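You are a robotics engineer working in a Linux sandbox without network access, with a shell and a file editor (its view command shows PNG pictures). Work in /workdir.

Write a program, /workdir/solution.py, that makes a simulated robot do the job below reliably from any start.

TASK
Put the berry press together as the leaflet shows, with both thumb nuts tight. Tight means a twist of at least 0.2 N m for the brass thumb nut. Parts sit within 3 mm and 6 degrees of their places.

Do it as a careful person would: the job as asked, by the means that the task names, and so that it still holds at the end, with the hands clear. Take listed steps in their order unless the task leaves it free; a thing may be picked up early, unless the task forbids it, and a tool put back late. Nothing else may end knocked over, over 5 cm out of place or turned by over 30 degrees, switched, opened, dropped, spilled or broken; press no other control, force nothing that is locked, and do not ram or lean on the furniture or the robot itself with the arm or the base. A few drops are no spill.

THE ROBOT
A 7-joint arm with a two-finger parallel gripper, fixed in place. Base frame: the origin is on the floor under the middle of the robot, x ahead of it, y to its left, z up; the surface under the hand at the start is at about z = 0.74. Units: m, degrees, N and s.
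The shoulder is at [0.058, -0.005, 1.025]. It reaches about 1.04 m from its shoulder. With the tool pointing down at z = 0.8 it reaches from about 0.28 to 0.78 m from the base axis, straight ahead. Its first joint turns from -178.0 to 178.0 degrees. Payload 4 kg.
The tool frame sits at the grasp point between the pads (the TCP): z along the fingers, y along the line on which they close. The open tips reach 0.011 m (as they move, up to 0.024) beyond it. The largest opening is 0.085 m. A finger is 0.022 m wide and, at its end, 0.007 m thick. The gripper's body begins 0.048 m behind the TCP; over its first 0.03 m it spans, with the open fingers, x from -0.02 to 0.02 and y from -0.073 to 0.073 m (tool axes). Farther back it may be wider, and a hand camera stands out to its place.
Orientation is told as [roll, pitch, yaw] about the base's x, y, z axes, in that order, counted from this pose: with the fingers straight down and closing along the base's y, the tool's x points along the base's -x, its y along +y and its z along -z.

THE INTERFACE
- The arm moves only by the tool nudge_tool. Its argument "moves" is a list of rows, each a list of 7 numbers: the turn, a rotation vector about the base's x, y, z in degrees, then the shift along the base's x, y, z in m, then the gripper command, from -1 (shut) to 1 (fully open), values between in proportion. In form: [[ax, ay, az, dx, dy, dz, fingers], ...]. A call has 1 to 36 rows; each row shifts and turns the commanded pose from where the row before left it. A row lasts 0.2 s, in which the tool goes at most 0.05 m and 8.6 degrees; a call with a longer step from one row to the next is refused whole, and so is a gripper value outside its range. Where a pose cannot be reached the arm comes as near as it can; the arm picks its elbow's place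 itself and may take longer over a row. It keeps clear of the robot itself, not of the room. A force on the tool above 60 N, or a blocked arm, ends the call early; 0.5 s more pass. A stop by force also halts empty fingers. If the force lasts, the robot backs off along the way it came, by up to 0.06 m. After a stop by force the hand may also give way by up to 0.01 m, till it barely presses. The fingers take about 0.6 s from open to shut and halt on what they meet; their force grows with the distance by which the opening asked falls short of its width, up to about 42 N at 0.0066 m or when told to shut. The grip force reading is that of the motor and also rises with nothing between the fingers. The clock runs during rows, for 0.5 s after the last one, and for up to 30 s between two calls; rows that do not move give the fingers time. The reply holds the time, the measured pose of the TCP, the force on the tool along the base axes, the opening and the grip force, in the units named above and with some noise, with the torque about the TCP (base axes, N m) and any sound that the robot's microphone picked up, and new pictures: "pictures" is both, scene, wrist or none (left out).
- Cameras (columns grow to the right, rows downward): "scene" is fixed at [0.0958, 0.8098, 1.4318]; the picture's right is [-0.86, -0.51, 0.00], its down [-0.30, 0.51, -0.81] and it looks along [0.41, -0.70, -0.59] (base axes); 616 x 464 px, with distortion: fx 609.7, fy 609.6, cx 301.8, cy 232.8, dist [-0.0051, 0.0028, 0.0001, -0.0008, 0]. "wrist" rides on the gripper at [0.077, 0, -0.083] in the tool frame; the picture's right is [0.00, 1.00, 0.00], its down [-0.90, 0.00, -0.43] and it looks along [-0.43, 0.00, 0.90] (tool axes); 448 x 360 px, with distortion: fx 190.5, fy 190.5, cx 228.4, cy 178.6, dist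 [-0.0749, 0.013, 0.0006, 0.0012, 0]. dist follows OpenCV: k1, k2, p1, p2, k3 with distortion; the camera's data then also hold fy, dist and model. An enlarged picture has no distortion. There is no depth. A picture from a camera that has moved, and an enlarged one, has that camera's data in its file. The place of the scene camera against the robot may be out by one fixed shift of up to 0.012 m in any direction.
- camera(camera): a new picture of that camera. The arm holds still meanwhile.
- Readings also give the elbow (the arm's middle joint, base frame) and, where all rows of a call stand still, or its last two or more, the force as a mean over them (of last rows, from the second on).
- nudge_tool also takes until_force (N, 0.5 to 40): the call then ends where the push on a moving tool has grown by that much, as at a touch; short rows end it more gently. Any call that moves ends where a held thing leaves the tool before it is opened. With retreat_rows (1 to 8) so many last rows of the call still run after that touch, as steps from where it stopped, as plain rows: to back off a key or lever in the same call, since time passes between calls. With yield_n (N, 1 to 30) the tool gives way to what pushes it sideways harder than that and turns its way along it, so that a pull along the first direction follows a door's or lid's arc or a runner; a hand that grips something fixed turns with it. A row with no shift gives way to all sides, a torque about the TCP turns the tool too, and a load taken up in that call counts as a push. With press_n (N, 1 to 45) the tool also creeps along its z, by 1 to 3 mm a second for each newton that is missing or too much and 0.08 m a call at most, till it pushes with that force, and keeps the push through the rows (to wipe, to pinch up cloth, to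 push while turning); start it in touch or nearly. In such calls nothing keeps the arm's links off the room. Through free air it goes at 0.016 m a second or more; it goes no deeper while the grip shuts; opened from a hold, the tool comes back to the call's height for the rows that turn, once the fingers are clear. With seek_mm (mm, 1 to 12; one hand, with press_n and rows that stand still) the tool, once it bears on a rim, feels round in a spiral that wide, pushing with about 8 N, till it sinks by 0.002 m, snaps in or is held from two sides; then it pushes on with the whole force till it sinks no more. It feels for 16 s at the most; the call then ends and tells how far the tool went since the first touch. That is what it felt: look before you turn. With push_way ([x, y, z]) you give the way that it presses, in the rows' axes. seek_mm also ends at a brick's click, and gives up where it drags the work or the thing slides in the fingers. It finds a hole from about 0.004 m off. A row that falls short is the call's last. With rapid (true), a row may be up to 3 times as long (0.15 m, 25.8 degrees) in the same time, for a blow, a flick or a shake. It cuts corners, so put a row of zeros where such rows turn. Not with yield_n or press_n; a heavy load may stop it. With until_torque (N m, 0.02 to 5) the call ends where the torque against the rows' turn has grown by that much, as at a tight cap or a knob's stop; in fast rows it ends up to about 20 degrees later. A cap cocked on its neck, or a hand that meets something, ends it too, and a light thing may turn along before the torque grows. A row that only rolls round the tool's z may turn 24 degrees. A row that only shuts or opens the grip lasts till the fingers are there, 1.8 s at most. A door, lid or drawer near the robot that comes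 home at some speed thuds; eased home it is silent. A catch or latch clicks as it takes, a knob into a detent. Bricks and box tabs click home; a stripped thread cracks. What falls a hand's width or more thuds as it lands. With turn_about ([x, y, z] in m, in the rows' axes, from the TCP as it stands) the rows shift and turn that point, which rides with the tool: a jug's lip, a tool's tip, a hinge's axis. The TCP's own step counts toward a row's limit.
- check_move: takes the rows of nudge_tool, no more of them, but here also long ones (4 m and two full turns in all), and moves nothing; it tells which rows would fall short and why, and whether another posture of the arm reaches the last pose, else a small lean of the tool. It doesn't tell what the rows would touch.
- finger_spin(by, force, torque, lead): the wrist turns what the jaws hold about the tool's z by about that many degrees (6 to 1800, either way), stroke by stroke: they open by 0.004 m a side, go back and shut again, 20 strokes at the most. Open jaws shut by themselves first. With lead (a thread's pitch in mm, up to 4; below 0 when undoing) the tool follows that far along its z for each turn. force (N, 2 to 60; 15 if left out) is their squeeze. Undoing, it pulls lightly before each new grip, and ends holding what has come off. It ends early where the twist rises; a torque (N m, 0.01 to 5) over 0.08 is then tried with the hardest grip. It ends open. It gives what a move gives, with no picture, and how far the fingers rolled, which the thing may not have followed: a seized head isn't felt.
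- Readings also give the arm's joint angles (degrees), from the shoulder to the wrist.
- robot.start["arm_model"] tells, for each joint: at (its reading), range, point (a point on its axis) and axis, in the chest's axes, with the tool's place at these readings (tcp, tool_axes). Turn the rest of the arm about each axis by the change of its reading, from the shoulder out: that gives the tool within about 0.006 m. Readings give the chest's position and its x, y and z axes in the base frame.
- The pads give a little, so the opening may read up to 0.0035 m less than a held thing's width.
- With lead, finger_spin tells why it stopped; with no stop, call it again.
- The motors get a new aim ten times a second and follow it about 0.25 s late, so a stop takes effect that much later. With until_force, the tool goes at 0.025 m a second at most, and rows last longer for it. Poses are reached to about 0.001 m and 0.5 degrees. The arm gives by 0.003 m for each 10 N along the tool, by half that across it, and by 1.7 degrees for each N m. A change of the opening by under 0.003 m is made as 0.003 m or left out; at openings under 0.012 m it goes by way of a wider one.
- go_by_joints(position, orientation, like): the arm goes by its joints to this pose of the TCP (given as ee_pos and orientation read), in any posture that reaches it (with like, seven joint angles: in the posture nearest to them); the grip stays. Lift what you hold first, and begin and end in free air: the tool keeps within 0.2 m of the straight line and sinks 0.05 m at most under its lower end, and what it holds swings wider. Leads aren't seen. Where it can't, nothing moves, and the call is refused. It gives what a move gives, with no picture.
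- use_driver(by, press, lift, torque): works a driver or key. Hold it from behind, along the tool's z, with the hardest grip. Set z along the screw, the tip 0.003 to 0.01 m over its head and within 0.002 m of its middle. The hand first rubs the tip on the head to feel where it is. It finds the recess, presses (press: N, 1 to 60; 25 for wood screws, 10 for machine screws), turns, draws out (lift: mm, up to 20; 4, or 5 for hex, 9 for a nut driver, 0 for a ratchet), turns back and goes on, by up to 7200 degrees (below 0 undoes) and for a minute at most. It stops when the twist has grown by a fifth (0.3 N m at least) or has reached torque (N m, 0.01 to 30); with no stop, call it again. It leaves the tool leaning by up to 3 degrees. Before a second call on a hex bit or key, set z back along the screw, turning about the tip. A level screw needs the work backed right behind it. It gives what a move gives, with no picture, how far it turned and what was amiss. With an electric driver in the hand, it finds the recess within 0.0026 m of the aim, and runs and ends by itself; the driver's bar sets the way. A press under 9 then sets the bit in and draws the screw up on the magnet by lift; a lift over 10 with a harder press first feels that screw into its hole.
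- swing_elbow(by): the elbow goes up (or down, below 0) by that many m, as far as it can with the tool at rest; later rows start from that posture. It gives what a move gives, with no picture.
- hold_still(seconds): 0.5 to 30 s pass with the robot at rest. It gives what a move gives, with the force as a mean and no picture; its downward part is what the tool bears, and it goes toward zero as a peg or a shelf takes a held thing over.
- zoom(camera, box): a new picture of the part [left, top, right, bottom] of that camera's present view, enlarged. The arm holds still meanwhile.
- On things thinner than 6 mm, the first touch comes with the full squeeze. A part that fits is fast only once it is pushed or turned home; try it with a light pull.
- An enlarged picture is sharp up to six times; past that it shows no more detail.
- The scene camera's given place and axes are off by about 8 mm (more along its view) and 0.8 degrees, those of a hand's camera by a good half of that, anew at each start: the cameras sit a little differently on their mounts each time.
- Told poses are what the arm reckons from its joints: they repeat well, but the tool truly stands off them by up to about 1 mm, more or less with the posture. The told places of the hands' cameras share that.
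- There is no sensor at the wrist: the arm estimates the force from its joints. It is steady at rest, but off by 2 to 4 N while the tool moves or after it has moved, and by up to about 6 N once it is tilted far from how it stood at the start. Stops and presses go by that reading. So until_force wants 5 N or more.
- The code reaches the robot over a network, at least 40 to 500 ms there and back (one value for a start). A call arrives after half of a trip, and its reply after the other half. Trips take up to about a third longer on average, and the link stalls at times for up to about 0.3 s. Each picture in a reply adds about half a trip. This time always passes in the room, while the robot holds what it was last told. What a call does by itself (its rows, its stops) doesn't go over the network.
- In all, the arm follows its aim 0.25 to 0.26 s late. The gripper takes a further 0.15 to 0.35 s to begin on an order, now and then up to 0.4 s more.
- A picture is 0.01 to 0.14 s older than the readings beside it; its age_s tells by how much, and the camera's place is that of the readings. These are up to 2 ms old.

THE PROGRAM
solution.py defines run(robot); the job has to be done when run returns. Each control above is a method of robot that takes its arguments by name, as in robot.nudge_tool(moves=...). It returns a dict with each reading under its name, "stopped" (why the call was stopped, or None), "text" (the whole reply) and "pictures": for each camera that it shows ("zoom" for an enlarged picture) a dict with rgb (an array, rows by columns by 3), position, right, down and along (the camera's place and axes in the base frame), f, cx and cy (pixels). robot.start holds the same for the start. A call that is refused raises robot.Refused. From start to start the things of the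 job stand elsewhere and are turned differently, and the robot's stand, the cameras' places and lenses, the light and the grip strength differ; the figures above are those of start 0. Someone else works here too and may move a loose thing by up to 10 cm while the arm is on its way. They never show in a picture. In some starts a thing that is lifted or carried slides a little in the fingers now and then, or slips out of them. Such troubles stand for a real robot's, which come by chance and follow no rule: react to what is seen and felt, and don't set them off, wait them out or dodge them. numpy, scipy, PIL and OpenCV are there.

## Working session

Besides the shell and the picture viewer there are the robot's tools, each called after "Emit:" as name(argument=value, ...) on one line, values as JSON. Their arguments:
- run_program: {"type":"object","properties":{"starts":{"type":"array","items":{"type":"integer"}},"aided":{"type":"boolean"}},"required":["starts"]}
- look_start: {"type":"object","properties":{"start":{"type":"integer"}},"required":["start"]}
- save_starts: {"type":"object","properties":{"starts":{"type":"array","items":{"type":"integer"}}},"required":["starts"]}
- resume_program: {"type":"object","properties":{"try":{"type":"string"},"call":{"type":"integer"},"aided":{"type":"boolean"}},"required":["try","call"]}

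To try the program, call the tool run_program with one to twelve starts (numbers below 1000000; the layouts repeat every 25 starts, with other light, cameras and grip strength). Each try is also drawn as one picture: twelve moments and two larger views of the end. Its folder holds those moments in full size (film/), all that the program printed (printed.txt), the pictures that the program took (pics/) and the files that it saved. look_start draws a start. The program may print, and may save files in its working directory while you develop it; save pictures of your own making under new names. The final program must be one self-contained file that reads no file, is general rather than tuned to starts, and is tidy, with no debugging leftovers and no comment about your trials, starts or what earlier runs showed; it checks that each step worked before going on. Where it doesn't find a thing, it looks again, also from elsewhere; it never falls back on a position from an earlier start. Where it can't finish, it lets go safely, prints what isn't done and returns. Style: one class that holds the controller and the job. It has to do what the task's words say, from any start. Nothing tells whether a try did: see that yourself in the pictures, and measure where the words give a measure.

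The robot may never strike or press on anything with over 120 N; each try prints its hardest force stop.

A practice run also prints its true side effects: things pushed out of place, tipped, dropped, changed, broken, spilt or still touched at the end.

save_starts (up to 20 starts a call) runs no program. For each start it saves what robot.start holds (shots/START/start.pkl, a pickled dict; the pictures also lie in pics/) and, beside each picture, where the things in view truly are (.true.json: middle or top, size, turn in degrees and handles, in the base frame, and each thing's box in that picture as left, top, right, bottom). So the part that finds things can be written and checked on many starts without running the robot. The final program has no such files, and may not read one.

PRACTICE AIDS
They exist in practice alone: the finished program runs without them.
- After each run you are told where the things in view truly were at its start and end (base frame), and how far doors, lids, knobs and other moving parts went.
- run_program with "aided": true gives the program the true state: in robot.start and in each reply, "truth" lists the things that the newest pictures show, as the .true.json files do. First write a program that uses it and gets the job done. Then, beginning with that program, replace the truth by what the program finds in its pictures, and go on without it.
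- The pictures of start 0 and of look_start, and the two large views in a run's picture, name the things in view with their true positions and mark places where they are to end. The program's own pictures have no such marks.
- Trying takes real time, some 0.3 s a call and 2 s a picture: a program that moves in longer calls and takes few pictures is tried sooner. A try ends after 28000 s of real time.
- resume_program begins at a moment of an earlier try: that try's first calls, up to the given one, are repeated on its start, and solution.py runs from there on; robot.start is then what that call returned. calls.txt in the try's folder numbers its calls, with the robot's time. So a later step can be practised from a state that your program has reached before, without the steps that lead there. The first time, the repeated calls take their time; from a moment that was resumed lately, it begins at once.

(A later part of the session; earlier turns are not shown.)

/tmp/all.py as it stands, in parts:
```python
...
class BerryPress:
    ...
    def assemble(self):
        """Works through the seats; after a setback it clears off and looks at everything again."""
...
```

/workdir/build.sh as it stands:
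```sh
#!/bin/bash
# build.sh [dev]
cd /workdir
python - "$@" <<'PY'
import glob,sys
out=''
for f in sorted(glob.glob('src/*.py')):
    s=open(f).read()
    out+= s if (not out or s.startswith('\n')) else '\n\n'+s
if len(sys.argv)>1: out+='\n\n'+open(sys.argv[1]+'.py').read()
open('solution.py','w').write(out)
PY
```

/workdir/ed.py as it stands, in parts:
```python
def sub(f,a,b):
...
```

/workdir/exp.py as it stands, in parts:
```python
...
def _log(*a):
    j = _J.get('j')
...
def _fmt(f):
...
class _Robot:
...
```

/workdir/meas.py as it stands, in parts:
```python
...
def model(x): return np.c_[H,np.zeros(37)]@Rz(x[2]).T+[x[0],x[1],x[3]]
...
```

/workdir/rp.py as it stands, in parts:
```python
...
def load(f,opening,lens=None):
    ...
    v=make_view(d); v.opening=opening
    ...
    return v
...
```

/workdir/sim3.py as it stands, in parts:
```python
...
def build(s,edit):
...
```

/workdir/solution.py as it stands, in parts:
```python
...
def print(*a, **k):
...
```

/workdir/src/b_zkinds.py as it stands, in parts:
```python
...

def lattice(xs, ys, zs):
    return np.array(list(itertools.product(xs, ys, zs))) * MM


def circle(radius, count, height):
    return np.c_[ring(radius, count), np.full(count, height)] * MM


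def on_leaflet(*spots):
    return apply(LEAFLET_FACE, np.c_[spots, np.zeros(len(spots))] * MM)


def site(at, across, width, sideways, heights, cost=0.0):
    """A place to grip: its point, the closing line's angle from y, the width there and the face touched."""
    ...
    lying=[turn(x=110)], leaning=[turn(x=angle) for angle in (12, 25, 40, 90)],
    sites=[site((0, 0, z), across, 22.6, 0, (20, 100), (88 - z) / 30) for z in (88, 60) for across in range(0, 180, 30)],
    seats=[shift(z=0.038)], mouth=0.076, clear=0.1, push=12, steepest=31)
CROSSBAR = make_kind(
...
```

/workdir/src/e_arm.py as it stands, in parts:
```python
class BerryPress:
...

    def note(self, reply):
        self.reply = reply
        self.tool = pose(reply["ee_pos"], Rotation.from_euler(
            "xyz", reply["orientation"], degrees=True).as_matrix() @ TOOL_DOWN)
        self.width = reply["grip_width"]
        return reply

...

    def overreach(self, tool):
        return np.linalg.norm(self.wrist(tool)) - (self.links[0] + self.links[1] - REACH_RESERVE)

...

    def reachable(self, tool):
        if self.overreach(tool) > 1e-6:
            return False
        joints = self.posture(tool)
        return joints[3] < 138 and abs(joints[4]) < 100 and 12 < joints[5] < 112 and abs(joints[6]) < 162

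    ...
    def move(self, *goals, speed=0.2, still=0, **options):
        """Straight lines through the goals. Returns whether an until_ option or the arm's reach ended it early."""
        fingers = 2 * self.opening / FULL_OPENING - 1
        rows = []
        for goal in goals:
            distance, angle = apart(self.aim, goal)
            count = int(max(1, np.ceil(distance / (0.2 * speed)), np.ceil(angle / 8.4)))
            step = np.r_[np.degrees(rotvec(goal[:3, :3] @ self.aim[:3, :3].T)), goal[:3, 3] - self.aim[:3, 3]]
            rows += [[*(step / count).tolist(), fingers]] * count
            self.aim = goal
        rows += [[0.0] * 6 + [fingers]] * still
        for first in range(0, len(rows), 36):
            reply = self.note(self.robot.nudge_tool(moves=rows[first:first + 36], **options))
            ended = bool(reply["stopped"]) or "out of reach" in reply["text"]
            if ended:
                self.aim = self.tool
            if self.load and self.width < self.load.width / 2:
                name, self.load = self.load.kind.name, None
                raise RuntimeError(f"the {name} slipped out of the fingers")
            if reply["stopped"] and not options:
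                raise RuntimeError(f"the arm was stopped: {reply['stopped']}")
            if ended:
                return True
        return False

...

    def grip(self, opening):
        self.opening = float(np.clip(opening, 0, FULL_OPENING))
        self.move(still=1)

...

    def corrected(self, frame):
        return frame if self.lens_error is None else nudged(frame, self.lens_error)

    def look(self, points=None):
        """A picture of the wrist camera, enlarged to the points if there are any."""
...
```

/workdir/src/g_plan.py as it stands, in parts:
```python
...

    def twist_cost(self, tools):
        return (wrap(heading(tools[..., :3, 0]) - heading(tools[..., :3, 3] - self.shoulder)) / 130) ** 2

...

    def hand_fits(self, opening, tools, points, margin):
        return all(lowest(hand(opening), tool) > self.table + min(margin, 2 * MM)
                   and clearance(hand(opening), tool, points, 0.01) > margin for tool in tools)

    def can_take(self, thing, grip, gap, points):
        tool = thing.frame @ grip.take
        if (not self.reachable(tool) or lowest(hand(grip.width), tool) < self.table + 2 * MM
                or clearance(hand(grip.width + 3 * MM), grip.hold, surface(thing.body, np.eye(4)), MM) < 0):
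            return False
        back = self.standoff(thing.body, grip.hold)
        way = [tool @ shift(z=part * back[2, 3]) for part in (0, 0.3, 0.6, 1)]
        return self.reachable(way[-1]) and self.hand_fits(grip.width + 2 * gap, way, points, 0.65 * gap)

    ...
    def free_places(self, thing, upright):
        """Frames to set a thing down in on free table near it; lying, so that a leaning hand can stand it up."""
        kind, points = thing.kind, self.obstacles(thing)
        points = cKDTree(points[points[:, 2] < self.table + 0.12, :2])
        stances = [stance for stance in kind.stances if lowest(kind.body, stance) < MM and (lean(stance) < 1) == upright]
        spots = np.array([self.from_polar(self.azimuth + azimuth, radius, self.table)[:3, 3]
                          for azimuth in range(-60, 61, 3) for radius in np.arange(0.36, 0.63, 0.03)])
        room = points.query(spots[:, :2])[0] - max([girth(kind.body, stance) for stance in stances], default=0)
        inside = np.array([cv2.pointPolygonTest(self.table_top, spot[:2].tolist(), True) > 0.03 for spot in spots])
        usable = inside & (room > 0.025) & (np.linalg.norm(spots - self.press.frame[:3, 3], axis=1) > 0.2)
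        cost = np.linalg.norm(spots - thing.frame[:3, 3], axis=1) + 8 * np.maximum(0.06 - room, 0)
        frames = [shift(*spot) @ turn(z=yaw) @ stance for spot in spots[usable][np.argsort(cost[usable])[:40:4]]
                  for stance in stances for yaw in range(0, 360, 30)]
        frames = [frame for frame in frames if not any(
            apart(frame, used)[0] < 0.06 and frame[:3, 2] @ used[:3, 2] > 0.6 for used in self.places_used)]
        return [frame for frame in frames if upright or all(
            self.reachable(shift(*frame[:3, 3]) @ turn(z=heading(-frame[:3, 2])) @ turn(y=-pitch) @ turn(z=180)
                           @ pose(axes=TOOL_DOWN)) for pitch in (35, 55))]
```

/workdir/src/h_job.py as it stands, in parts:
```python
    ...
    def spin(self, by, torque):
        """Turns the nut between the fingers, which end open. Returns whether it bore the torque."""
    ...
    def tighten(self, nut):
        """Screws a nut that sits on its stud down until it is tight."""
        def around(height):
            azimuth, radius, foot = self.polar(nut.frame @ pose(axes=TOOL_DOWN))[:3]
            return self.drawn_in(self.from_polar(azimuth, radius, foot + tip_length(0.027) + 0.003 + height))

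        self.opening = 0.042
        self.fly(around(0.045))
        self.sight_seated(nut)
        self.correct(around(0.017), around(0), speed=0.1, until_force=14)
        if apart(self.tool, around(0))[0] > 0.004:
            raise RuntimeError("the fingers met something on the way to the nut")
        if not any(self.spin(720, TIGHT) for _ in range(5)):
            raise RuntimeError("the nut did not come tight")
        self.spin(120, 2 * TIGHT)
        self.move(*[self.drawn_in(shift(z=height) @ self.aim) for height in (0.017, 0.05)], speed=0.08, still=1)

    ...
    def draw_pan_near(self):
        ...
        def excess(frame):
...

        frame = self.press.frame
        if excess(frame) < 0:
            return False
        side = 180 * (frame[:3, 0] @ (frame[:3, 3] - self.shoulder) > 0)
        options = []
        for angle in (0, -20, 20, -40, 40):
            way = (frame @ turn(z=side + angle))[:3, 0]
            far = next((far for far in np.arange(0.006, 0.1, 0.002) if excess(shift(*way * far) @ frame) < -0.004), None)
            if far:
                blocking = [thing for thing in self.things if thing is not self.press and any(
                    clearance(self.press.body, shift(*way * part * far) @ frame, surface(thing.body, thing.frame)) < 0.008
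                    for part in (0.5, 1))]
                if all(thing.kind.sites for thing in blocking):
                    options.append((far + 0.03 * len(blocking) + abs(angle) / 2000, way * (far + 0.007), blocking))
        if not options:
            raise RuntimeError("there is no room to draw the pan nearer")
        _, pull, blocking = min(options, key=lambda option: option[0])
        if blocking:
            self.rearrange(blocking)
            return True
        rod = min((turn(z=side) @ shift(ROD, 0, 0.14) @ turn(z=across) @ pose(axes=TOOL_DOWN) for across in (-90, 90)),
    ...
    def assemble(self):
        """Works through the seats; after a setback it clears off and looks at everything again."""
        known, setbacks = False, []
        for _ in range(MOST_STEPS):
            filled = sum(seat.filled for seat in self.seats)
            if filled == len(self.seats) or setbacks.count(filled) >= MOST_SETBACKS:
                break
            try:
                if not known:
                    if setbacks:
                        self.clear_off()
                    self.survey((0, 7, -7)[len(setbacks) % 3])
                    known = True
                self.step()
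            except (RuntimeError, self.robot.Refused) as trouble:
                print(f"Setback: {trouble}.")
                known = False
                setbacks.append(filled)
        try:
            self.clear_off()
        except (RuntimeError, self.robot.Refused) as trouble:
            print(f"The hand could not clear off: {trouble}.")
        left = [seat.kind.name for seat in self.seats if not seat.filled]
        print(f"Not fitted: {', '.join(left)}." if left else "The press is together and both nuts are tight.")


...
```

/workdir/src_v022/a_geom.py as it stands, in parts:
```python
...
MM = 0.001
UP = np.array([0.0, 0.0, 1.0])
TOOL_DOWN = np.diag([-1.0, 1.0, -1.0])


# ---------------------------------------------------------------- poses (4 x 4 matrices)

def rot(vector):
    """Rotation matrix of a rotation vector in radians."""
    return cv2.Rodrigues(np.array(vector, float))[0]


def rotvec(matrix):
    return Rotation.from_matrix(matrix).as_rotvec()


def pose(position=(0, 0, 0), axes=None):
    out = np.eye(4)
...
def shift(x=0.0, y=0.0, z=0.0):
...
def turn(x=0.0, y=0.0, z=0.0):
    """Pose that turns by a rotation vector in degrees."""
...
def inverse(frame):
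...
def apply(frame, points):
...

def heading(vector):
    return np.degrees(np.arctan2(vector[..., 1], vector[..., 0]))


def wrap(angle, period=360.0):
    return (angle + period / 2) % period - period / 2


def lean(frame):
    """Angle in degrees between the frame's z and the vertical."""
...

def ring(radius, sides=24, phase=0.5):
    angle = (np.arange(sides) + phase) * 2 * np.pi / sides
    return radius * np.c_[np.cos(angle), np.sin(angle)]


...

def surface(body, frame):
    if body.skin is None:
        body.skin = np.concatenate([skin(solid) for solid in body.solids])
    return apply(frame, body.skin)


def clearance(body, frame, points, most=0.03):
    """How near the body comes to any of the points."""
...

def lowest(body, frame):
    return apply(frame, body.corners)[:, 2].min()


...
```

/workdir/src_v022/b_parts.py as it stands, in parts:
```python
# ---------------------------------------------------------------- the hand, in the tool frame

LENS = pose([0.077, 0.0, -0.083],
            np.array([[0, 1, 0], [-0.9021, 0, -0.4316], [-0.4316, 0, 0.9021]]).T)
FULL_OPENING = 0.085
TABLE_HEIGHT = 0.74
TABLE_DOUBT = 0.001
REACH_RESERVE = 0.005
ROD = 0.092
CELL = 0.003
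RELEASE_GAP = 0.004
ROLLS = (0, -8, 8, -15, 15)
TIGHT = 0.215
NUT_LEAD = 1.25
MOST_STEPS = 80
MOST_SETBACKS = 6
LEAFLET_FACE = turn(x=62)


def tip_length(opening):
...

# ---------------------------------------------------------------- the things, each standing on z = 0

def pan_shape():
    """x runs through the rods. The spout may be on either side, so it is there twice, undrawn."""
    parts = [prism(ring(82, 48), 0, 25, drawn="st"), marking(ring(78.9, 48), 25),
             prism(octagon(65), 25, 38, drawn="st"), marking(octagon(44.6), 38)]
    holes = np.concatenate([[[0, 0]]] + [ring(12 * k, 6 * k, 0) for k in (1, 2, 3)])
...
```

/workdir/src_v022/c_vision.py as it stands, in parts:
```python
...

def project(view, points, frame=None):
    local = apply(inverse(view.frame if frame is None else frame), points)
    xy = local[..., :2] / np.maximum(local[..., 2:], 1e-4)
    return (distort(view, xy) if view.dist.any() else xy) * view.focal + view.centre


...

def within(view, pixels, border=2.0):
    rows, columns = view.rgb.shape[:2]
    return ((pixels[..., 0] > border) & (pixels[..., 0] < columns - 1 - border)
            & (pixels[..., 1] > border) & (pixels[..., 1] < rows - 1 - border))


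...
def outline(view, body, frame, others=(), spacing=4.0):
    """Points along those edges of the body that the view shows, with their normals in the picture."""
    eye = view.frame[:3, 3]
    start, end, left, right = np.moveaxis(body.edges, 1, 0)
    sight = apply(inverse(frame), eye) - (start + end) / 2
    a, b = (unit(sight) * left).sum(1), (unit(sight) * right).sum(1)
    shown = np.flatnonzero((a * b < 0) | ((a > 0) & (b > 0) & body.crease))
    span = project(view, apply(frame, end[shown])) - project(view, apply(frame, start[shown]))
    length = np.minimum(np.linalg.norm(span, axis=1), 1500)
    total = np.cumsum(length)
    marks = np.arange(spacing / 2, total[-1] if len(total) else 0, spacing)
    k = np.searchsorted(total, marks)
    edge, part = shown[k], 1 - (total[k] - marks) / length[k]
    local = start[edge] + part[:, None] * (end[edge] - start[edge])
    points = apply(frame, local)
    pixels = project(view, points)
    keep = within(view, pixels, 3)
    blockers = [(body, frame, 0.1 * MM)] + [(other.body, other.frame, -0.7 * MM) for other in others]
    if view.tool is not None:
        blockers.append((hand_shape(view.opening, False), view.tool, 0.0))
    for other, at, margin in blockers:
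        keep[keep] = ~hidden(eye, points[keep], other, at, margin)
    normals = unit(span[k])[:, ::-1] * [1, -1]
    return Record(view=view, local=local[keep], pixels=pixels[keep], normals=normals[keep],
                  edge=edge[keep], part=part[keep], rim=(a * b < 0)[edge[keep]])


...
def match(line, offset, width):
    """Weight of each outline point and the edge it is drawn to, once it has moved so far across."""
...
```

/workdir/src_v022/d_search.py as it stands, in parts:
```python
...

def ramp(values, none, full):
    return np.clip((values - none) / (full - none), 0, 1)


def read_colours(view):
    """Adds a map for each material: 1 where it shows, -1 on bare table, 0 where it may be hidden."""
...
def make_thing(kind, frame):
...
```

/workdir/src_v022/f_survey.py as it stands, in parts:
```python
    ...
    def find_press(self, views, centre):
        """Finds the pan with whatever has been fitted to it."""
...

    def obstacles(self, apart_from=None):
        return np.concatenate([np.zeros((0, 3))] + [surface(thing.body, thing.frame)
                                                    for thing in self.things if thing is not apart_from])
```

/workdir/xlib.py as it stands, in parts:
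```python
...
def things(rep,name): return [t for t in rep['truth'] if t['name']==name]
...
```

```bash
cd /workdir; for s in 11 13; do echo == $s; sed -n '/lay plunger/,$p' runs/026_start$s/log.txt | grep -vE "^\S+ \S+ \S+    (at|press) " | sed -E 's/ (lea)\[[^ ]* [^ ]* [^ ]*//g' | cut -c1-215 | head -52; done
```

```text
== 11
[184 t=354 r=234] lay plunger
[184 t=354 r=235] take plunger (667.4,111.1,739.8 r[0.0, -0.0, 2.3]) w23 tilt60 roll4 q7 48 gap9 hold [ 0. 16. 97.]
[189 t=367 r=241]    seen (0.2,-2.1,-0.5 r[0.1, 0.1, 0.1]) score 0.60 width 22.8 F 21.0
[189 t=367 r=241] set_down (687.8,99.3,784.8 r[110.0, 0.0, 0.0])
[191 t=374 r=247]    load (-0.1,1.7,2.1 r[0.7, 0.3, 0.1]) 0.51
[196 t=380 r=251]    now (6.5,1.5,0.8 r[-0.1, -2.5, 0.9]) 0.52
[196 t=380 r=251] truth [{'name': 'wooden plunger', 'centre': [0.691, 0.051, 0.768], 'size': [0.087, 0.087, 0.102], 'yaw': 3.0, 'tilt': 110, 'foot_top_z': [0.699, 0.836]}]
[196 t=380 r=251] lay crossbar
[196 t=380 r=251] no plan
[196 t=380 r=251] truth [{'name': 'crossbar', 'centre': [0.726, -0.419, 0.769], 'size': [0.211, 0.027, 0.059], 'yaw': -8.0, 'tilt': 0, 'foot_top_z': [0.74, 0.799]}]
[196 t=380 r=251] PRINT Setback: laid.
[196 t=380 r=251] clear_off
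[221 t=435 r=290] search_seats [('(0.7,0.2,95.7 r[-0.2, -0.1, 0.1])', np.float64(0.72))]
[221 t=435 r=290] survey 6 lens [ 4.1 -1.2  2.2] table 0.7397 pan[519, -90, 824]L0/0.54 sta[551, 179, 752]L0/0.58 plu[692, 52, 767]L110/0.57 cro[727, -420, 768]L0/0.62 hoo[519, -90, 843]L0/0.72
[226 t=446 r=296]    seated hoop (0.6,-0.2,-0.4 r[0.2, -0.1, 0.1]) z 95.6 0.73
[226 t=446 r=296] take plunger (694.4,99.4,784.2 r[109.9, -2.9, -2.0]) w23 tilt50 roll0 q7 128 gap9 hold [ 0. 16. 97.]
[231 t=457 r=304]    seen (0.0,1.5,1.1 r[-0.7, 0.3, 0.1]) score 0.55 width 22.8 F 20.7
[231 t=457 r=304] set_down (687.8,51.9,739.7 r[0.0, 0.0, 0.0])
[233 t=463 r=309]    load (-0.6,-2.8,-1.4 r[-0.4, 0.9, 0.2]) 0.55
[238 t=469 r=313]    now (-0.3,-2.0,-0.4 r[0.1, 0.0, -1.1]) 0.59
[238 t=469 r=313] take plunger (687.4,49.9,739.2 r[0.1, 0.0, -1.1]) w23 tilt0 roll-0 q7 -6 gap9 hold [ 0.  0. 96.]
[243 t=480 r=318]    seen (-1.0,0.9,-0.3 r[-0.0, 0.1, -0.9]) score 0.66 width 22.3 F 20.9
[243 t=480 r=318] insert (0.0,0.0,38.0 r[0.0, 0.0, -45.0])
[245 t=486 r=324]    load (1.4,-0.3,1.3 r[0.4, 0.1, 0.0]) 0.66
[247 t=488 r=326]    load (-0.1,0.0,0.6 r[0.1, 0.1, -0.1]) 0.69
[255 t=501 r=335]    seated plunger (0.5,0.4,0.0 r[0.0, 0.0, -0.3]) z 38.2 0.71
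[255 t=501 r=335] take crossbar (727.2,-419.9,739.3 r[-0.0, -0.0, 171.6]) w25 tilt15 roll-0 q7 29 gap9 hold [ 6.  0. 29.]
[260 t=514 r=341]    seen (0.5,0.8,0.5 r[0.0, -0.0, 0.1]) score 0.62 width 26.0 F 20.8
[260 t=514 r=341] insert (0.0,0.0,146.0 r[0.0, 0.0, 180.0])
[262 t=522 r=347]    load (0.3,0.7,-0.2 r[-0.1, 0.0, -0.2]) 0.63
[264 t=524 r=349]    load (-0.1,0.1,-0.1 r[0.0, -0.0, 0.0]) 0.61
[272 t=535 r=358]    seated crossbar (-0.1,0.6,0.4 r[0.1, 0.1, -0.0]) z 146.2 0.63
[272 t=535 r=358] clear_off
[273 t=537 r=359] PRINT The press is together and both nuts are tight.
== 13
[184 t=369 r=242] lay plunger
[184 t=369 r=243] take plunger (720.5,209.1,739.1 r[0.0, -0.0, 9.7]) w23 tilt60 roll0 q7 55 gap5 hold [-11.  19.  81.]
[189 t=380 r=249]    seen (0.3,-1.3,0.5 r[0.0, 0.0, -0.3]) score 0.60 width 21.6 F 41.5
[189 t=380 r=249] set_down (505.3,134.0,784.3 r[83.7, -83.7, -58.6])
[191 t=388 r=255]    load (0.3,0.1,-0.8 r[-0.2, 0.3, 0.3]) 0.57
[196 t=395 r=259]    now (-4.6,-0.7,0.3 r[-0.0, 2.3, -0.8]) 0.59
[196 t=395 r=259] truth [{'name': 'wooden plunger', 'centre': [0.456, 0.139, 0.768], 'size': [0.087, 0.087, 0.102], 'yaw': 92.0, 'tilt': 110, 'foot_top_z': [0.71, 0.826]}]
[196 t=395 r=259] lay crossbar
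[196 t=395 r=260] take crossbar (679.7,-336.1,739.4 r[0.0, -0.0, 159.1]) w12 tilt47 roll-11 q7 -52 gap9 hold [ 0. 21. 44.]
[202 t=411 r=267]    seen (1.0,-0.0,-0.3 r[0.0, 0.0, 0.1]) score 0.66 width 11.3 F 42.3
[202 t=411 r=267] set_down (608.8,-338.3,753.1 r[0.0, 127.3, 127.3])
[203 t=411 r=269]    nudge_tool STOP stopped in row 9: the held thing left the tool;  F [1.3, 0.2, -1.1] T [-0.11, 0.06, 0.08] w 0.0 z 0.8425 
[203 t=413 r=269] lay trouble the crossbar slipped out of the fingers
[203 t=413 r=269] clear_off
[225 t=443 r=295] survey 5 lens [ -1.1  -3.  -10.8] table 0.7393 pan[647, -17, 824]L0/0.49 sta[605, 271, 751]L0/0.55 plu[458, 139, 767]L110/0.54 cro[682, -291, 753]L90/0.54
[225 t=443 r=295] truth [{'name': 'crossbar', 'centre': [0.682, -0.289, 0.753], 'size': [0.211, 0.027, 0.059], 'yaw': 169.0, 'tilt': 90, 'foot_top_z': [0.74, 0.767]}]
[225 t=443 r=295] PRINT Setback: laid.
[225 t=443 r=295] clear_off
[250 t=503 r=337] search_seats [('(1.1,-0.0,95.9 r[0.7, 0.1, -0.2])', np.float64(0.67))]
[250 t=503 r=337] survey 6 lens [ -1.1  -3.  -10.8] table 0.7393 pan[647, -17, 824]L0/0.47 sta[605, 271, 751]L0/0.55 plu[458, 139, 767]L110/0.56 cro[682, -291, 753]L90/0.55 hoo[647, -18, 843]L1/0.67
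[255 t=514 r=343]    seated hoop (1.1,0.2,-0.8 r[0.1, -0.1, -0.2]) z 95.4 0.71
[255 t=514 r=343] take plunger (505.4,140.3,784.1 r[85.0, -81.8, -57.4]) w23 tilt58 roll28 q7 -155 gap9 hold [-8. 14. 61.]
[260 t=527 r=349]    seen (1.7,-0.5,0.7 r[-0.3, 0.2, -0.1]) score 0.59 width 21.2 F 41.6
[260 t=527 r=349] set_down (458.0,134.0,739.3 r[0.0, 0.0, -30.0])
[262 t=534 r=354]    load (-0.0,1.2,0.4 r[0.5, 0.2, 0.1]) 0.55
[267 t=541 r=358]    now (0.3,-0.2,0.4 r[0.0, -0.0, -0.8]) 0.65
[267 t=541 r=358] take plunger (458.1,133.6,739.6 r[0.0, -0.0, -30.8]) w23 tilt0 roll-0 q7 11 gap9 hold [ 0.  0. 96.]
[272 t=552 r=363]    seen (-0.2,1.0,0.5 r[-0.0, -0.0, -0.0]) score 0.66 width 21.6 F 42.5
[272 t=552 r=363] insert (0.0,0.0,38.0 r[0.0, 0.0, 0.0])
[274 t=559 r=369]    load (0.8,0.9,0.2 r[0.1, 0.2, 0.0]) 0.61
[276 t=561 r=372]    load (0.1,-0.2,0.2 r[0.0, 0.1, -0.0]) 0.62
[284 t=573 r=382]    seated plunger (0.1,-0.3,0.3 r[-0.0, -0.1, -1.2]) z 38.2 0.70
[284 t=573 r=383] take crossbar (677.1,-319.3,752.7 r[11.1, 121.8, 121.8]) w12 tilt46 roll6 q7 -106 gap9 hold [ 0. 21. 44.]
[287 t=580 r=386]    seen (0.0,0.0,0.0 r[0.0, 0.0, 0.0]) score 0.12 width 29.7 F 0.1
[287 t=580 r=387] PRINT Setback: the crossbar is no longer where it was.
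[287 t=580 r=387] clear_off
[308 t=611 r=412] survey 4 lens [ -1.1  -3.  -10.8] table 0.7393 pan[647, -17, 824]L0/0.49 sta[605, 271, 751]L0/0.55 cro[606, -328, 753]L90/0.56
[308 t=611 r=412] take crossbar (600.2,-355.9,752.6 r[12.7, 121.0, 121.0]) w12 tilt45 roll0 q7 -126 gap9 hold [ 0. 21. 44.]
[313 t=632 r=421]    seen (0.4,0.1,-0.1 r[0.0, 0.1, 0.0]) score 0.64 width 11.3 F 42.3
[313 t=632 r=421] set_down (608.8,-309.3,739.3 r[0.0, 0.0, 150.0])
[315 t=637 r=425]    load (-0.2,0.1,-1.0 r[2.3, -0.0, -0.4]) 0.67
[320 t=643 r=429]    now (-1.0,-0.6,-0.3 r[-0.0, 0.0, 0.0]) 0.63
[320 t=643 r=429] take crossbar (609.9,-309.3,738.9 r[-0.0, 0.0, 150.0]) w25 tilt0 roll-0 q7 -1 gap9 hold [ 0.  0. 27.]
[325 t=657 r=435]    seen (-0.6,0.1,0.0 r[-0.0, -0.0, -0.1]) score 0.58 width 26.0 F 42.3
[325 t=657 r=435] insert (0.0,0.0,146.0 r[-0.0, -0.0, 180.0])
[327 t=664 r=442]    load (0.1,-0.2,0.6 r[-0.0, -0.3, 0.1]) 0.59
[329 t=666 r=443]    load (0.4,0.2,-0.2 r[-0.0, 0.0, 0.0]) 0.60
[337 t=677 r=452]    seated crossbar (-0.1,-0.1,-0.0 r[-0.2, 0.2, 0.1]) z 146.1 0.58
[337 t=677 r=452] clear_off
[338 t=679 r=452] PRINT The press is together and both nuts are tight.
```

```bash
cd /workdir
./build.sh; awk 'length>120{print FILENAME": "FNR": "length}' src/*.py; python -m pyflakes solution.py 2>&1 | head; python - <<'E'
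import ast,re
s=open('/workdir/solution.py').read(); t=ast.parse(s)
names=[n.name for n in ast.walk(t) if isinstance(n,ast.FunctionDef)]+[x.id for n in t.body if isinstance(n,ast.Assign) for x in n.targets if isinstance(x,ast.Name)]
print([n for n in names if len(re.findall(r'\b'+n+r'\b',s))<2])
print([n.name for n in ast.walk(t) if isinstance(n,ast.FunctionDef) and not ast.get_docstring(n)])
print(len(s.split('\n')), [m.start() for m in re.finditer(r'\n\n\n\n',s)])
E
head -5 solution.py; grep -n "\.rim\b\|\.edge\b\|\.part\b\|rim=\|\.shown\|\.support\|\.lines" solution.py | cut -c1-140
```

```text
src/b_zkinds.py: 78: 121
src/g_plan.py: 79: 121
src/h_job.py: 200: 121
src/h_job.py: 203: 122
python3.13: No module named pyflakes
['run', '__init__']
['rotvec', 'pose', 'shift', 'inverse', 'apply', 'heading', 'wrap', 'unit', 'ring', 'octagon', 'rectangle', 'surface', 'lowest', 'hand', 'stave_shape', 'plunger_shape', 'crossbar_shape', 'nut_shape', 'stand_shape', 'lattice', 'circle', 'on_leaflet', 'distort', 'project', 'within', 'ramp', 'make_thing', 'run', 'sweep', 'resting', 'placed', 'misfit', 'layer', '__init__', 'note', 'overreach', 'reachable', 'grip', 'corrected', 'obstacles', 'twist_cost', 'hand_fits', 'can_take', 'at', 'free', 'missing', 'over', 'short', 'around', 'excess', 'rank']
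1576 [7265, 13360, 31629]
import functools
import itertools
from types import SimpleNamespace as Record

import cv2
559:                  edge=edge[keep], part=part[keep], rim=(a * b < 0)[edge[keep]])
655:        if found.score > 0.4 and len(found.lines[0].local) > 60:
656:            line = found.lines[0]
804:                  shown=sum(len(line.local) for line in found.lines))
841:        trial.support = support(views, kind, trial.frame)
843:    for trial in sorted(trials, key=lambda trial: -2 * trial.score - trial.support):
844:        if len(found) < count and trial.support > 0.2 and not overlaps(trial, known + found):
1152:                if seen.shown > 45 and seen.score < 0.22:
```

```bash
cd /workdir; python - <<'E'
from ed import sub
import re
def doc(f, sig, text):
    indent = ' ' * (len(sig) - len(sig.lstrip()) + 4)
    sub(f, sig + '\n', sig + '\n' + indent + '"""' + text + '"""\n')
sub('a_geom.py', 'import functools\n', '''"""Puts the berry press together: eight staves, the hoop, the plunger, the crossbar and two thumb nuts.

Every part has a simple solid model. Parts are found by their colours in pictures of the wrist camera
and measured by fitting the model's outline to the edges there. The same models serve to choose grips
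and ways that touch nothing else. Lengths are in m and angles in degrees, unless said otherwise.
"""

import functools
''')
doc('a_geom.py', 'def heading(vector):', 'Direction of a vector as seen from above.')
doc('a_geom.py', 'def wrap(angle, period=360.0):', 'The angle brought within half a period of zero.')
doc('a_geom.py', 'def ring(radius, sides=24, phase=0.5):', 'Corners of a regular polygon.')
doc('a_geom.py', 'def surface(body, frame):', 'Points all over the body at that frame.')
doc('a_geom.py', 'def lowest(body, frame):', "Height of the body's lowest corner at that frame.")
doc('b_zkinds.py', 'def lattice(xs, ys, zs):', 'All points with these coordinates, which are given in mm.')
doc('b_zkinds.py', 'def circle(radius, count, height):', 'Points on a level circle that is given in mm.')
doc('b_zkinds.py', 'def on_leaflet(*spots):', "Points of the leaflet's face, given in mm from the middle of its lower edge.")
doc('c_vision.py', 'def project(view, points, frame=None):', "The points' pixels; frame stands in for the camera's pose.")
doc('c_vision.py', 'def within(view, pixels, border=2.0):', 'Which pixels lie inside the picture.')
doc('d_search.py', 'def ramp(values, none, full):', 'Rises from 0 at none to 1 at full.')
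sub('c_vision.py', """    return Record(view=view, local=local[keep], pixels=pixels[keep], normals=normals[keep],
                  edge=edge[keep], part=part[keep], rim=(a * b < 0)[edge[keep]])""",
"""    return Record(view=view, local=local[keep], pixels=pixels[keep], normals=normals[keep])""")
doc('e_arm.py', '    def note(self, reply):', 'Keeps the readings of a reply.')
doc('e_arm.py', '    def overreach(self, tool):', 'By how much a pose lies too far from the shoulder.')
doc('e_arm.py', '    def reachable(self, tool):', 'Whether the arm can take a pose with some room left in each joint.')
doc('e_arm.py', '    def grip(self, opening):', 'Sets the fingers; 0 holds with the full force.')
doc('e_arm.py', '    def corrected(self, frame):', "A told pose of the wrist camera with its mounting error taken out.")
doc('f_survey.py', '    def obstacles(self, apart_from=None):', 'Points all over the things on the table.')
doc('g_plan.py', '    def twist_cost(self, tools):', 'How unwelcome it is that the last joint is so far from its middle.')
doc('g_plan.py', '    def hand_fits(self, opening, tools, points, margin):', 'Whether the hand keeps off the table and the points in all these poses.')
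doc('g_plan.py', '    def can_take(self, thing, grip, gap, points):', 'Whether the hand gets to a grip with this gap on either side of the thing.')
sub('b_zkinds.py', """    sites=[site((0, 0, z), across, 22.6, 0, (20, 100), (88 - z) / 30) for z in (88, 60) for across in range(0, 180, 30)],""",
"""    sites=[site((0, 0, z), across, 22.6, 0, (20, 100), (88 - z) / 30)
           for z in (88, 60) for across in range(0, 180, 30)],""")
sub('g_plan.py', """        stances = [stance for stance in kind.stances if lowest(kind.body, stance) < MM and (lean(stance) < 1) == upright]""",
"""        stances = [stance for stance in kind.stances
                   if lowest(kind.body, stance) < MM and (lean(stance) < 1) == upright]""")
sub('h_job.py', """            far = next((far for far in np.arange(0.006, 0.1, 0.002) if excess(shift(*way * far) @ frame) < -0.004), None)
            if far:
                blocking = [thing for thing in self.things if thing is not self.press and any(
                    clearance(self.press.body, shift(*way * part * far) @ frame, surface(thing.body, thing.frame)) < 0.008
                    for part in (0.5, 1))]
""", """            enough = [far for far in np.arange(0.006, 0.1, 0.002) if excess(shift(*way * far) @ frame) < -0.004]
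            if enough:
                far = enough[0]
                passed = [shift(*way * part * far) @ frame for part in (0.5, 1)]
                blocking = [thing for thing in self.things if thing is not self.press and any(
                    clearance(self.press.body, at, surface(thing.body, thing.frame)) < 0.008 for at in passed)]
""")
sub('h_job.py', """        load = self.load
        thing = make_thing(load.kind, self.tool @ load.frame)
        for upright in (True, False):
""", """        load = self.load
        thing = make_thing(load.kind, self.tool @ load.frame)
        self.find_press([read_colours(self.look())], np.r_[self.press.frame[:2, 3], self.table])
        for upright in (True, False):
""")
sub('h_job.py', """            except (RuntimeError, self.robot.Refused) as trouble:
                print(f"Setback""", """            except Exception as trouble:
                print(f"Setback""")
sub('h_job.py', """        except (RuntimeError, self.robot.Refused) as trouble:
            print(f"The hand""", """        except Exception as trouble:
            print(f"The hand""")
sub('b_parts.py', """# ---------------------------------------------------------------- the hand, in the tool frame

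LENS = pose([0.077, 0.0, -0.083],
            np.array([[0, 1, 0], [-0.9021, 0, -0.4316], [-0.4316, 0, 0.9021]]).T)
FULL_OPENING = 0.085
TABLE_HEIGHT = 0.74
TABLE_DOUBT = 0.001
REACH_RESERVE = 0.005
ROD = 0.092
CELL = 0.003
RELEASE_GAP = 0.004
ROLLS = (0, -8, 8, -15, 15)
TIGHT = 0.215
NUT_LEAD = 1.25
MOST_STEPS = 80
MOST_SETBACKS = 6
LEAFLET_FACE = turn(x=62)

""", """# ---------------------------------------------------------------- the hand, in the tool frame

LENS = pose([0.077, 0.0, -0.083],
            np.array([[0, 1, 0], [-0.9021, 0, -0.4316], [-0.4316, 0, 0.9021]]).T)

""")
sub('b_parts.py', """# ---------------------------------------------------------------- the things, each standing on z = 0

""", """# ---------------------------------------------------------------- the things, each standing on z = 0

LEAFLET_FACE = turn(x=62)


""")
sub('a_geom.py', """TOOL_DOWN = np.diag([-1.0, 1.0, -1.0])
""", """TOOL_DOWN = np.diag([-1.0, 1.0, -1.0])

TABLE_HEIGHT = 0.74
TABLE_DOUBT = 0.001
FULL_OPENING = 0.085
RELEASE_GAP = 0.004             # between each finger and a thing that is let go
REACH_RESERVE = 0.005           # kept from the stretched arm's length
ROLLS = (0, -8, 8, -15, 15)     # leans across the closing line that the pads can square up
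CELL = 0.003                    # of the grid on which things are sought
ROD = 0.092                     # from the pan's middle to each tie rod
NUT_LEAD = 1.25                 # mm a turn
TIGHT = 0.215                   # N m that a nut must bear
MOST_STEPS = 80
MOST_SETBACKS = 6               # while no further part is fitted
""")
sub('h_job.py', """            return apply(inverse(self.press.frame @ seat) @ self.tool @ self.load.frame, kind.body.middle)[2] \\
                - kind.body.middle[2]
""", """            placed = inverse(self.press.frame @ seat) @ self.tool @ self.load.frame
            return (apply(placed, kind.body.middle) - kind.body.middle)[2]
""")
sub('h_job.py', '''        self.spin(120, 2 * TIGHT)
''', '''        self.spin(120, 2 * TIGHT)  # a last firm twist, as far as the pads hold
''')
s=open('build.sh').read()
if 're.sub' not in s:
    s=s.replace("import glob,sys","import glob,sys,re").replace("if len(sys.argv)>1:","out=re.sub(r'\\n{4,}','\\n\\n\\n',out).rstrip('\\n')+'\\n'\nout=re.sub(r'(?<!\\n)\\n\\n(# -----|class )',r'\\n\\n\\n\\1',out)\nif len(sys.argv)>1:")
    open('build.sh','w').write(s)
E
./build.sh; awk 'length>120{print FILENAME": "FNR": "length}' solution.py; python - <<'E'
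import re
s=open('/workdir/solution.py').read()
exec(compile(s,'solution.py','exec'),{})
print(len(s.split('\n')), len(re.findall(r'\n\n\n\n',s)), len(re.findall(r' +\n',s)))
L=s.split('\n')
for i,l in enumerate(L):
    if re.match(r'(def|class|@|# ---)',l) and not (L[i-1]=='' and (L[i-2]=='' or L[i-2].startswith('# ---'))) and not L[i-1].startswith('@'): print(i,l)
    if re.match(r'    (def|# ---)',l) and L[i-1]!='' and not L[i-1].strip().startswith(('@','"""','def')): print(i,l)
E
sed -n 1,36p solution.py; grep -n "#" solution.py | grep -v "# ---" | tail -4
```

```text
1605 0 0
"""Puts the berry press together: eight staves, the hoop, the plunger, the crossbar and two thumb nuts.

Every part has a simple solid model. Parts are found by their colours in pictures of the wrist camera
and measured by fitting the model's outline to the edges there. The same models serve to choose grips
and ways that touch nothing else. Lengths are in m and angles in degrees, unless said otherwise.
"""

import functools
import itertools
from types import SimpleNamespace as Record

import cv2
import numpy as np
from scipy.optimize import least_squares
from scipy.spatial import cKDTree
from scipy.spatial.transform import Rotation

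MM = 0.001
UP = np.array([0.0, 0.0, 1.0])
TOOL_DOWN = np.diag([-1.0, 1.0, -1.0])

TABLE_HEIGHT = 0.74
TABLE_DOUBT = 0.001
FULL_OPENING = 0.085
RELEASE_GAP = 0.004             # between each finger and a thing that is let go
REACH_RESERVE = 0.005           # kept from the stretched arm's length
ROLLS = (0, -8, 8, -15, 15)     # leans across the closing line that the pads can square up
CELL = 0.003                    # of the grid on which things are sought
ROD = 0.092                     # from the pan's middle to each tie rod
NUT_LEAD = 1.25                 # mm a turn
TIGHT = 0.215                   # N m that a nut must bear
MOST_STEPS = 80
MOST_SETBACKS = 6               # while no further part is fitted


# ---------------------------------------------------------------- poses (4 x 4 matrices)
31:TIGHT = 0.215                   # N m that a nut must bear
33:MOST_SETBACKS = 6               # while no further part is fitted
1456:        self.spin(120, 2 * TIGHT)  # a last firm twist, as far as the pads hold
1484:        if thing.kind is HOOP or thing.kind is PLUNGER:  # they have play, so their edges do not tell where the pan is
```

```bash
cd /workdir; sed "s/^SKIP = .*/SKIP = ()/" dev.py > exp.py; cat >> exp.py <<'E'
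class Off(Dev):
    done = set()
    def insert(j, seat):
        n = sum(s.filled for s in j.seats)
        if n in (0, 2) and n not in j.done:
            j.done.add(n); j.press.frame = (shift(0.0, 0.07) if n else shift(-0.05, -0.03)) @ j.press.frame; _log('belief shifted')
        super().insert(seat)
    def put_aside(j):
        f0 = j.press.frame
        try: super().put_aside()
        finally: _log('put_aside: press', _fmt(inverse(f0) @ j.press.frame), 'left', _fmt(j.things[-1].frame))
    def step(j):
        if sum(s.filled for s in j.seats) >= 3:
            for s in j.seats: s.filled = True
            return
        super().step()
def run(robot):
    Off(_Robot(robot)).assemble()
E
./build.sh exp
```

```text
(no output)
```

Emit:
run_program(starts=[13], aided=true)

```text
start 13: the program ran to its end; ended at 323 s after 149 calls; force stops 0; side effects: none; picture: runs/027_start13/film.png
truly, at the start (base frame, m): press pan middle [0.637, -0.019, 0.824], turned -68.0 degrees; oak stave middle [0.484, 0.173, 0.79], turned -113.0 degrees; oak stave middle [0.436, 0.088, 0.79], turned -67.0 degrees; oak stave middle [0.457, 0.221, 0.79], turned -154.0 degrees; oak stave middle [0.541, 0.42, 0.79], turned -63.0 degrees; oak stave middle [0.657, 0.394, 0.79], turned 106.0 degrees; oak stave middle [0.426, 0.152, 0.79], turned -8.0 degrees; oak stave middle [0.709, 0.364, 0.79], turned 26.0 degrees; oak stave middle [0.432, -0.044, 0.79], turned 79.0 degrees; steel hoop middle [0.423, -0.224, 0.748], turned 177.0 degrees; wooden plunger middle [0.719, 0.21, 0.791], turned -179.0 degrees; crossbar middle [0.679, -0.335, 0.769], turned 159.0 degrees; brass thumb nut middle [0.733, -0.219, 0.747], turned 27.0 degrees; brass thumb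 nut middle [0.564, -0.212, 0.747], turned -30.0 degrees
truly, at the end (base frame, m): press pan middle [0.637, -0.019, 0.824], turned -68.0 degrees; oak stave middle [0.695, -0.037, 0.804], turned -113.0 degrees; oak stave middle [0.626, 0.033, 0.804], turned -158.0 degrees; oak stave middle [0.457, 0.221, 0.79], turned -154.0 degrees; oak stave middle [0.541, 0.42, 0.79], turned -63.0 degrees; oak stave middle [0.657, 0.394, 0.79], turned 106.0 degrees; oak stave middle [0.426, 0.152, 0.79], turned -8.0 degrees; oak stave middle [0.709, 0.364, 0.79], turned 26.0 degrees; oak stave middle [0.666, -0.065, 0.804], turned 22.0 degrees; steel hoop middle [0.423, -0.224, 0.748], turned 177.0 degrees; wooden plunger middle [0.719, 0.21, 0.791], turned -179.0 degrees; crossbar middle [0.679, -0.335, 0.769], turned 159.0 degrees; brass thumb nut middle [0.733, -0.219, 0.747], turned 27.0 degrees; brass thumb nut middle [0.564, -0.212, 0.747], turned -30.0 degrees; press leaflet middle [0.899, 0.043, 0.873], turned -88.0 degrees; stave stand middle [0.604, 0.272, 0.752], turned -87.0 degrees
[38] Setback: the pan is no longer where it was.
[105] Setback: the pan is no longer where it was.
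[149] The press is together and both nuts are tight.
```

```bash
cd /workdir; grep -E "put_aside|STOP" runs/027_start13/log.txt | cut -c1-200; ./build.sh; grep -nE "open\(|pickle|truth|_log|SKIP" solution.py; tail -4 solution.py; md5sum solution.py; cp solution.py final_v1.py
```

```text
[43 t=98 r=68] put_aside: press (-9.0,57.8,0.0 r[0.0, -0.0, -0.3]) left (445.9,-56.8,739.2 r[0.0, -0.2, 60.1])
[110 t=241 r=166] put_aside: press (64.7,-25.5,-0.5 r[-0.0, -0.0, 0.1]) left (449.3,24.0,738.9 r[-0.1, 0.0, 0.2])


def run(robot):
    BerryPress(robot).assemble()
acc39c3feac04f5752af9b5cf45fe64b  solution.py
```

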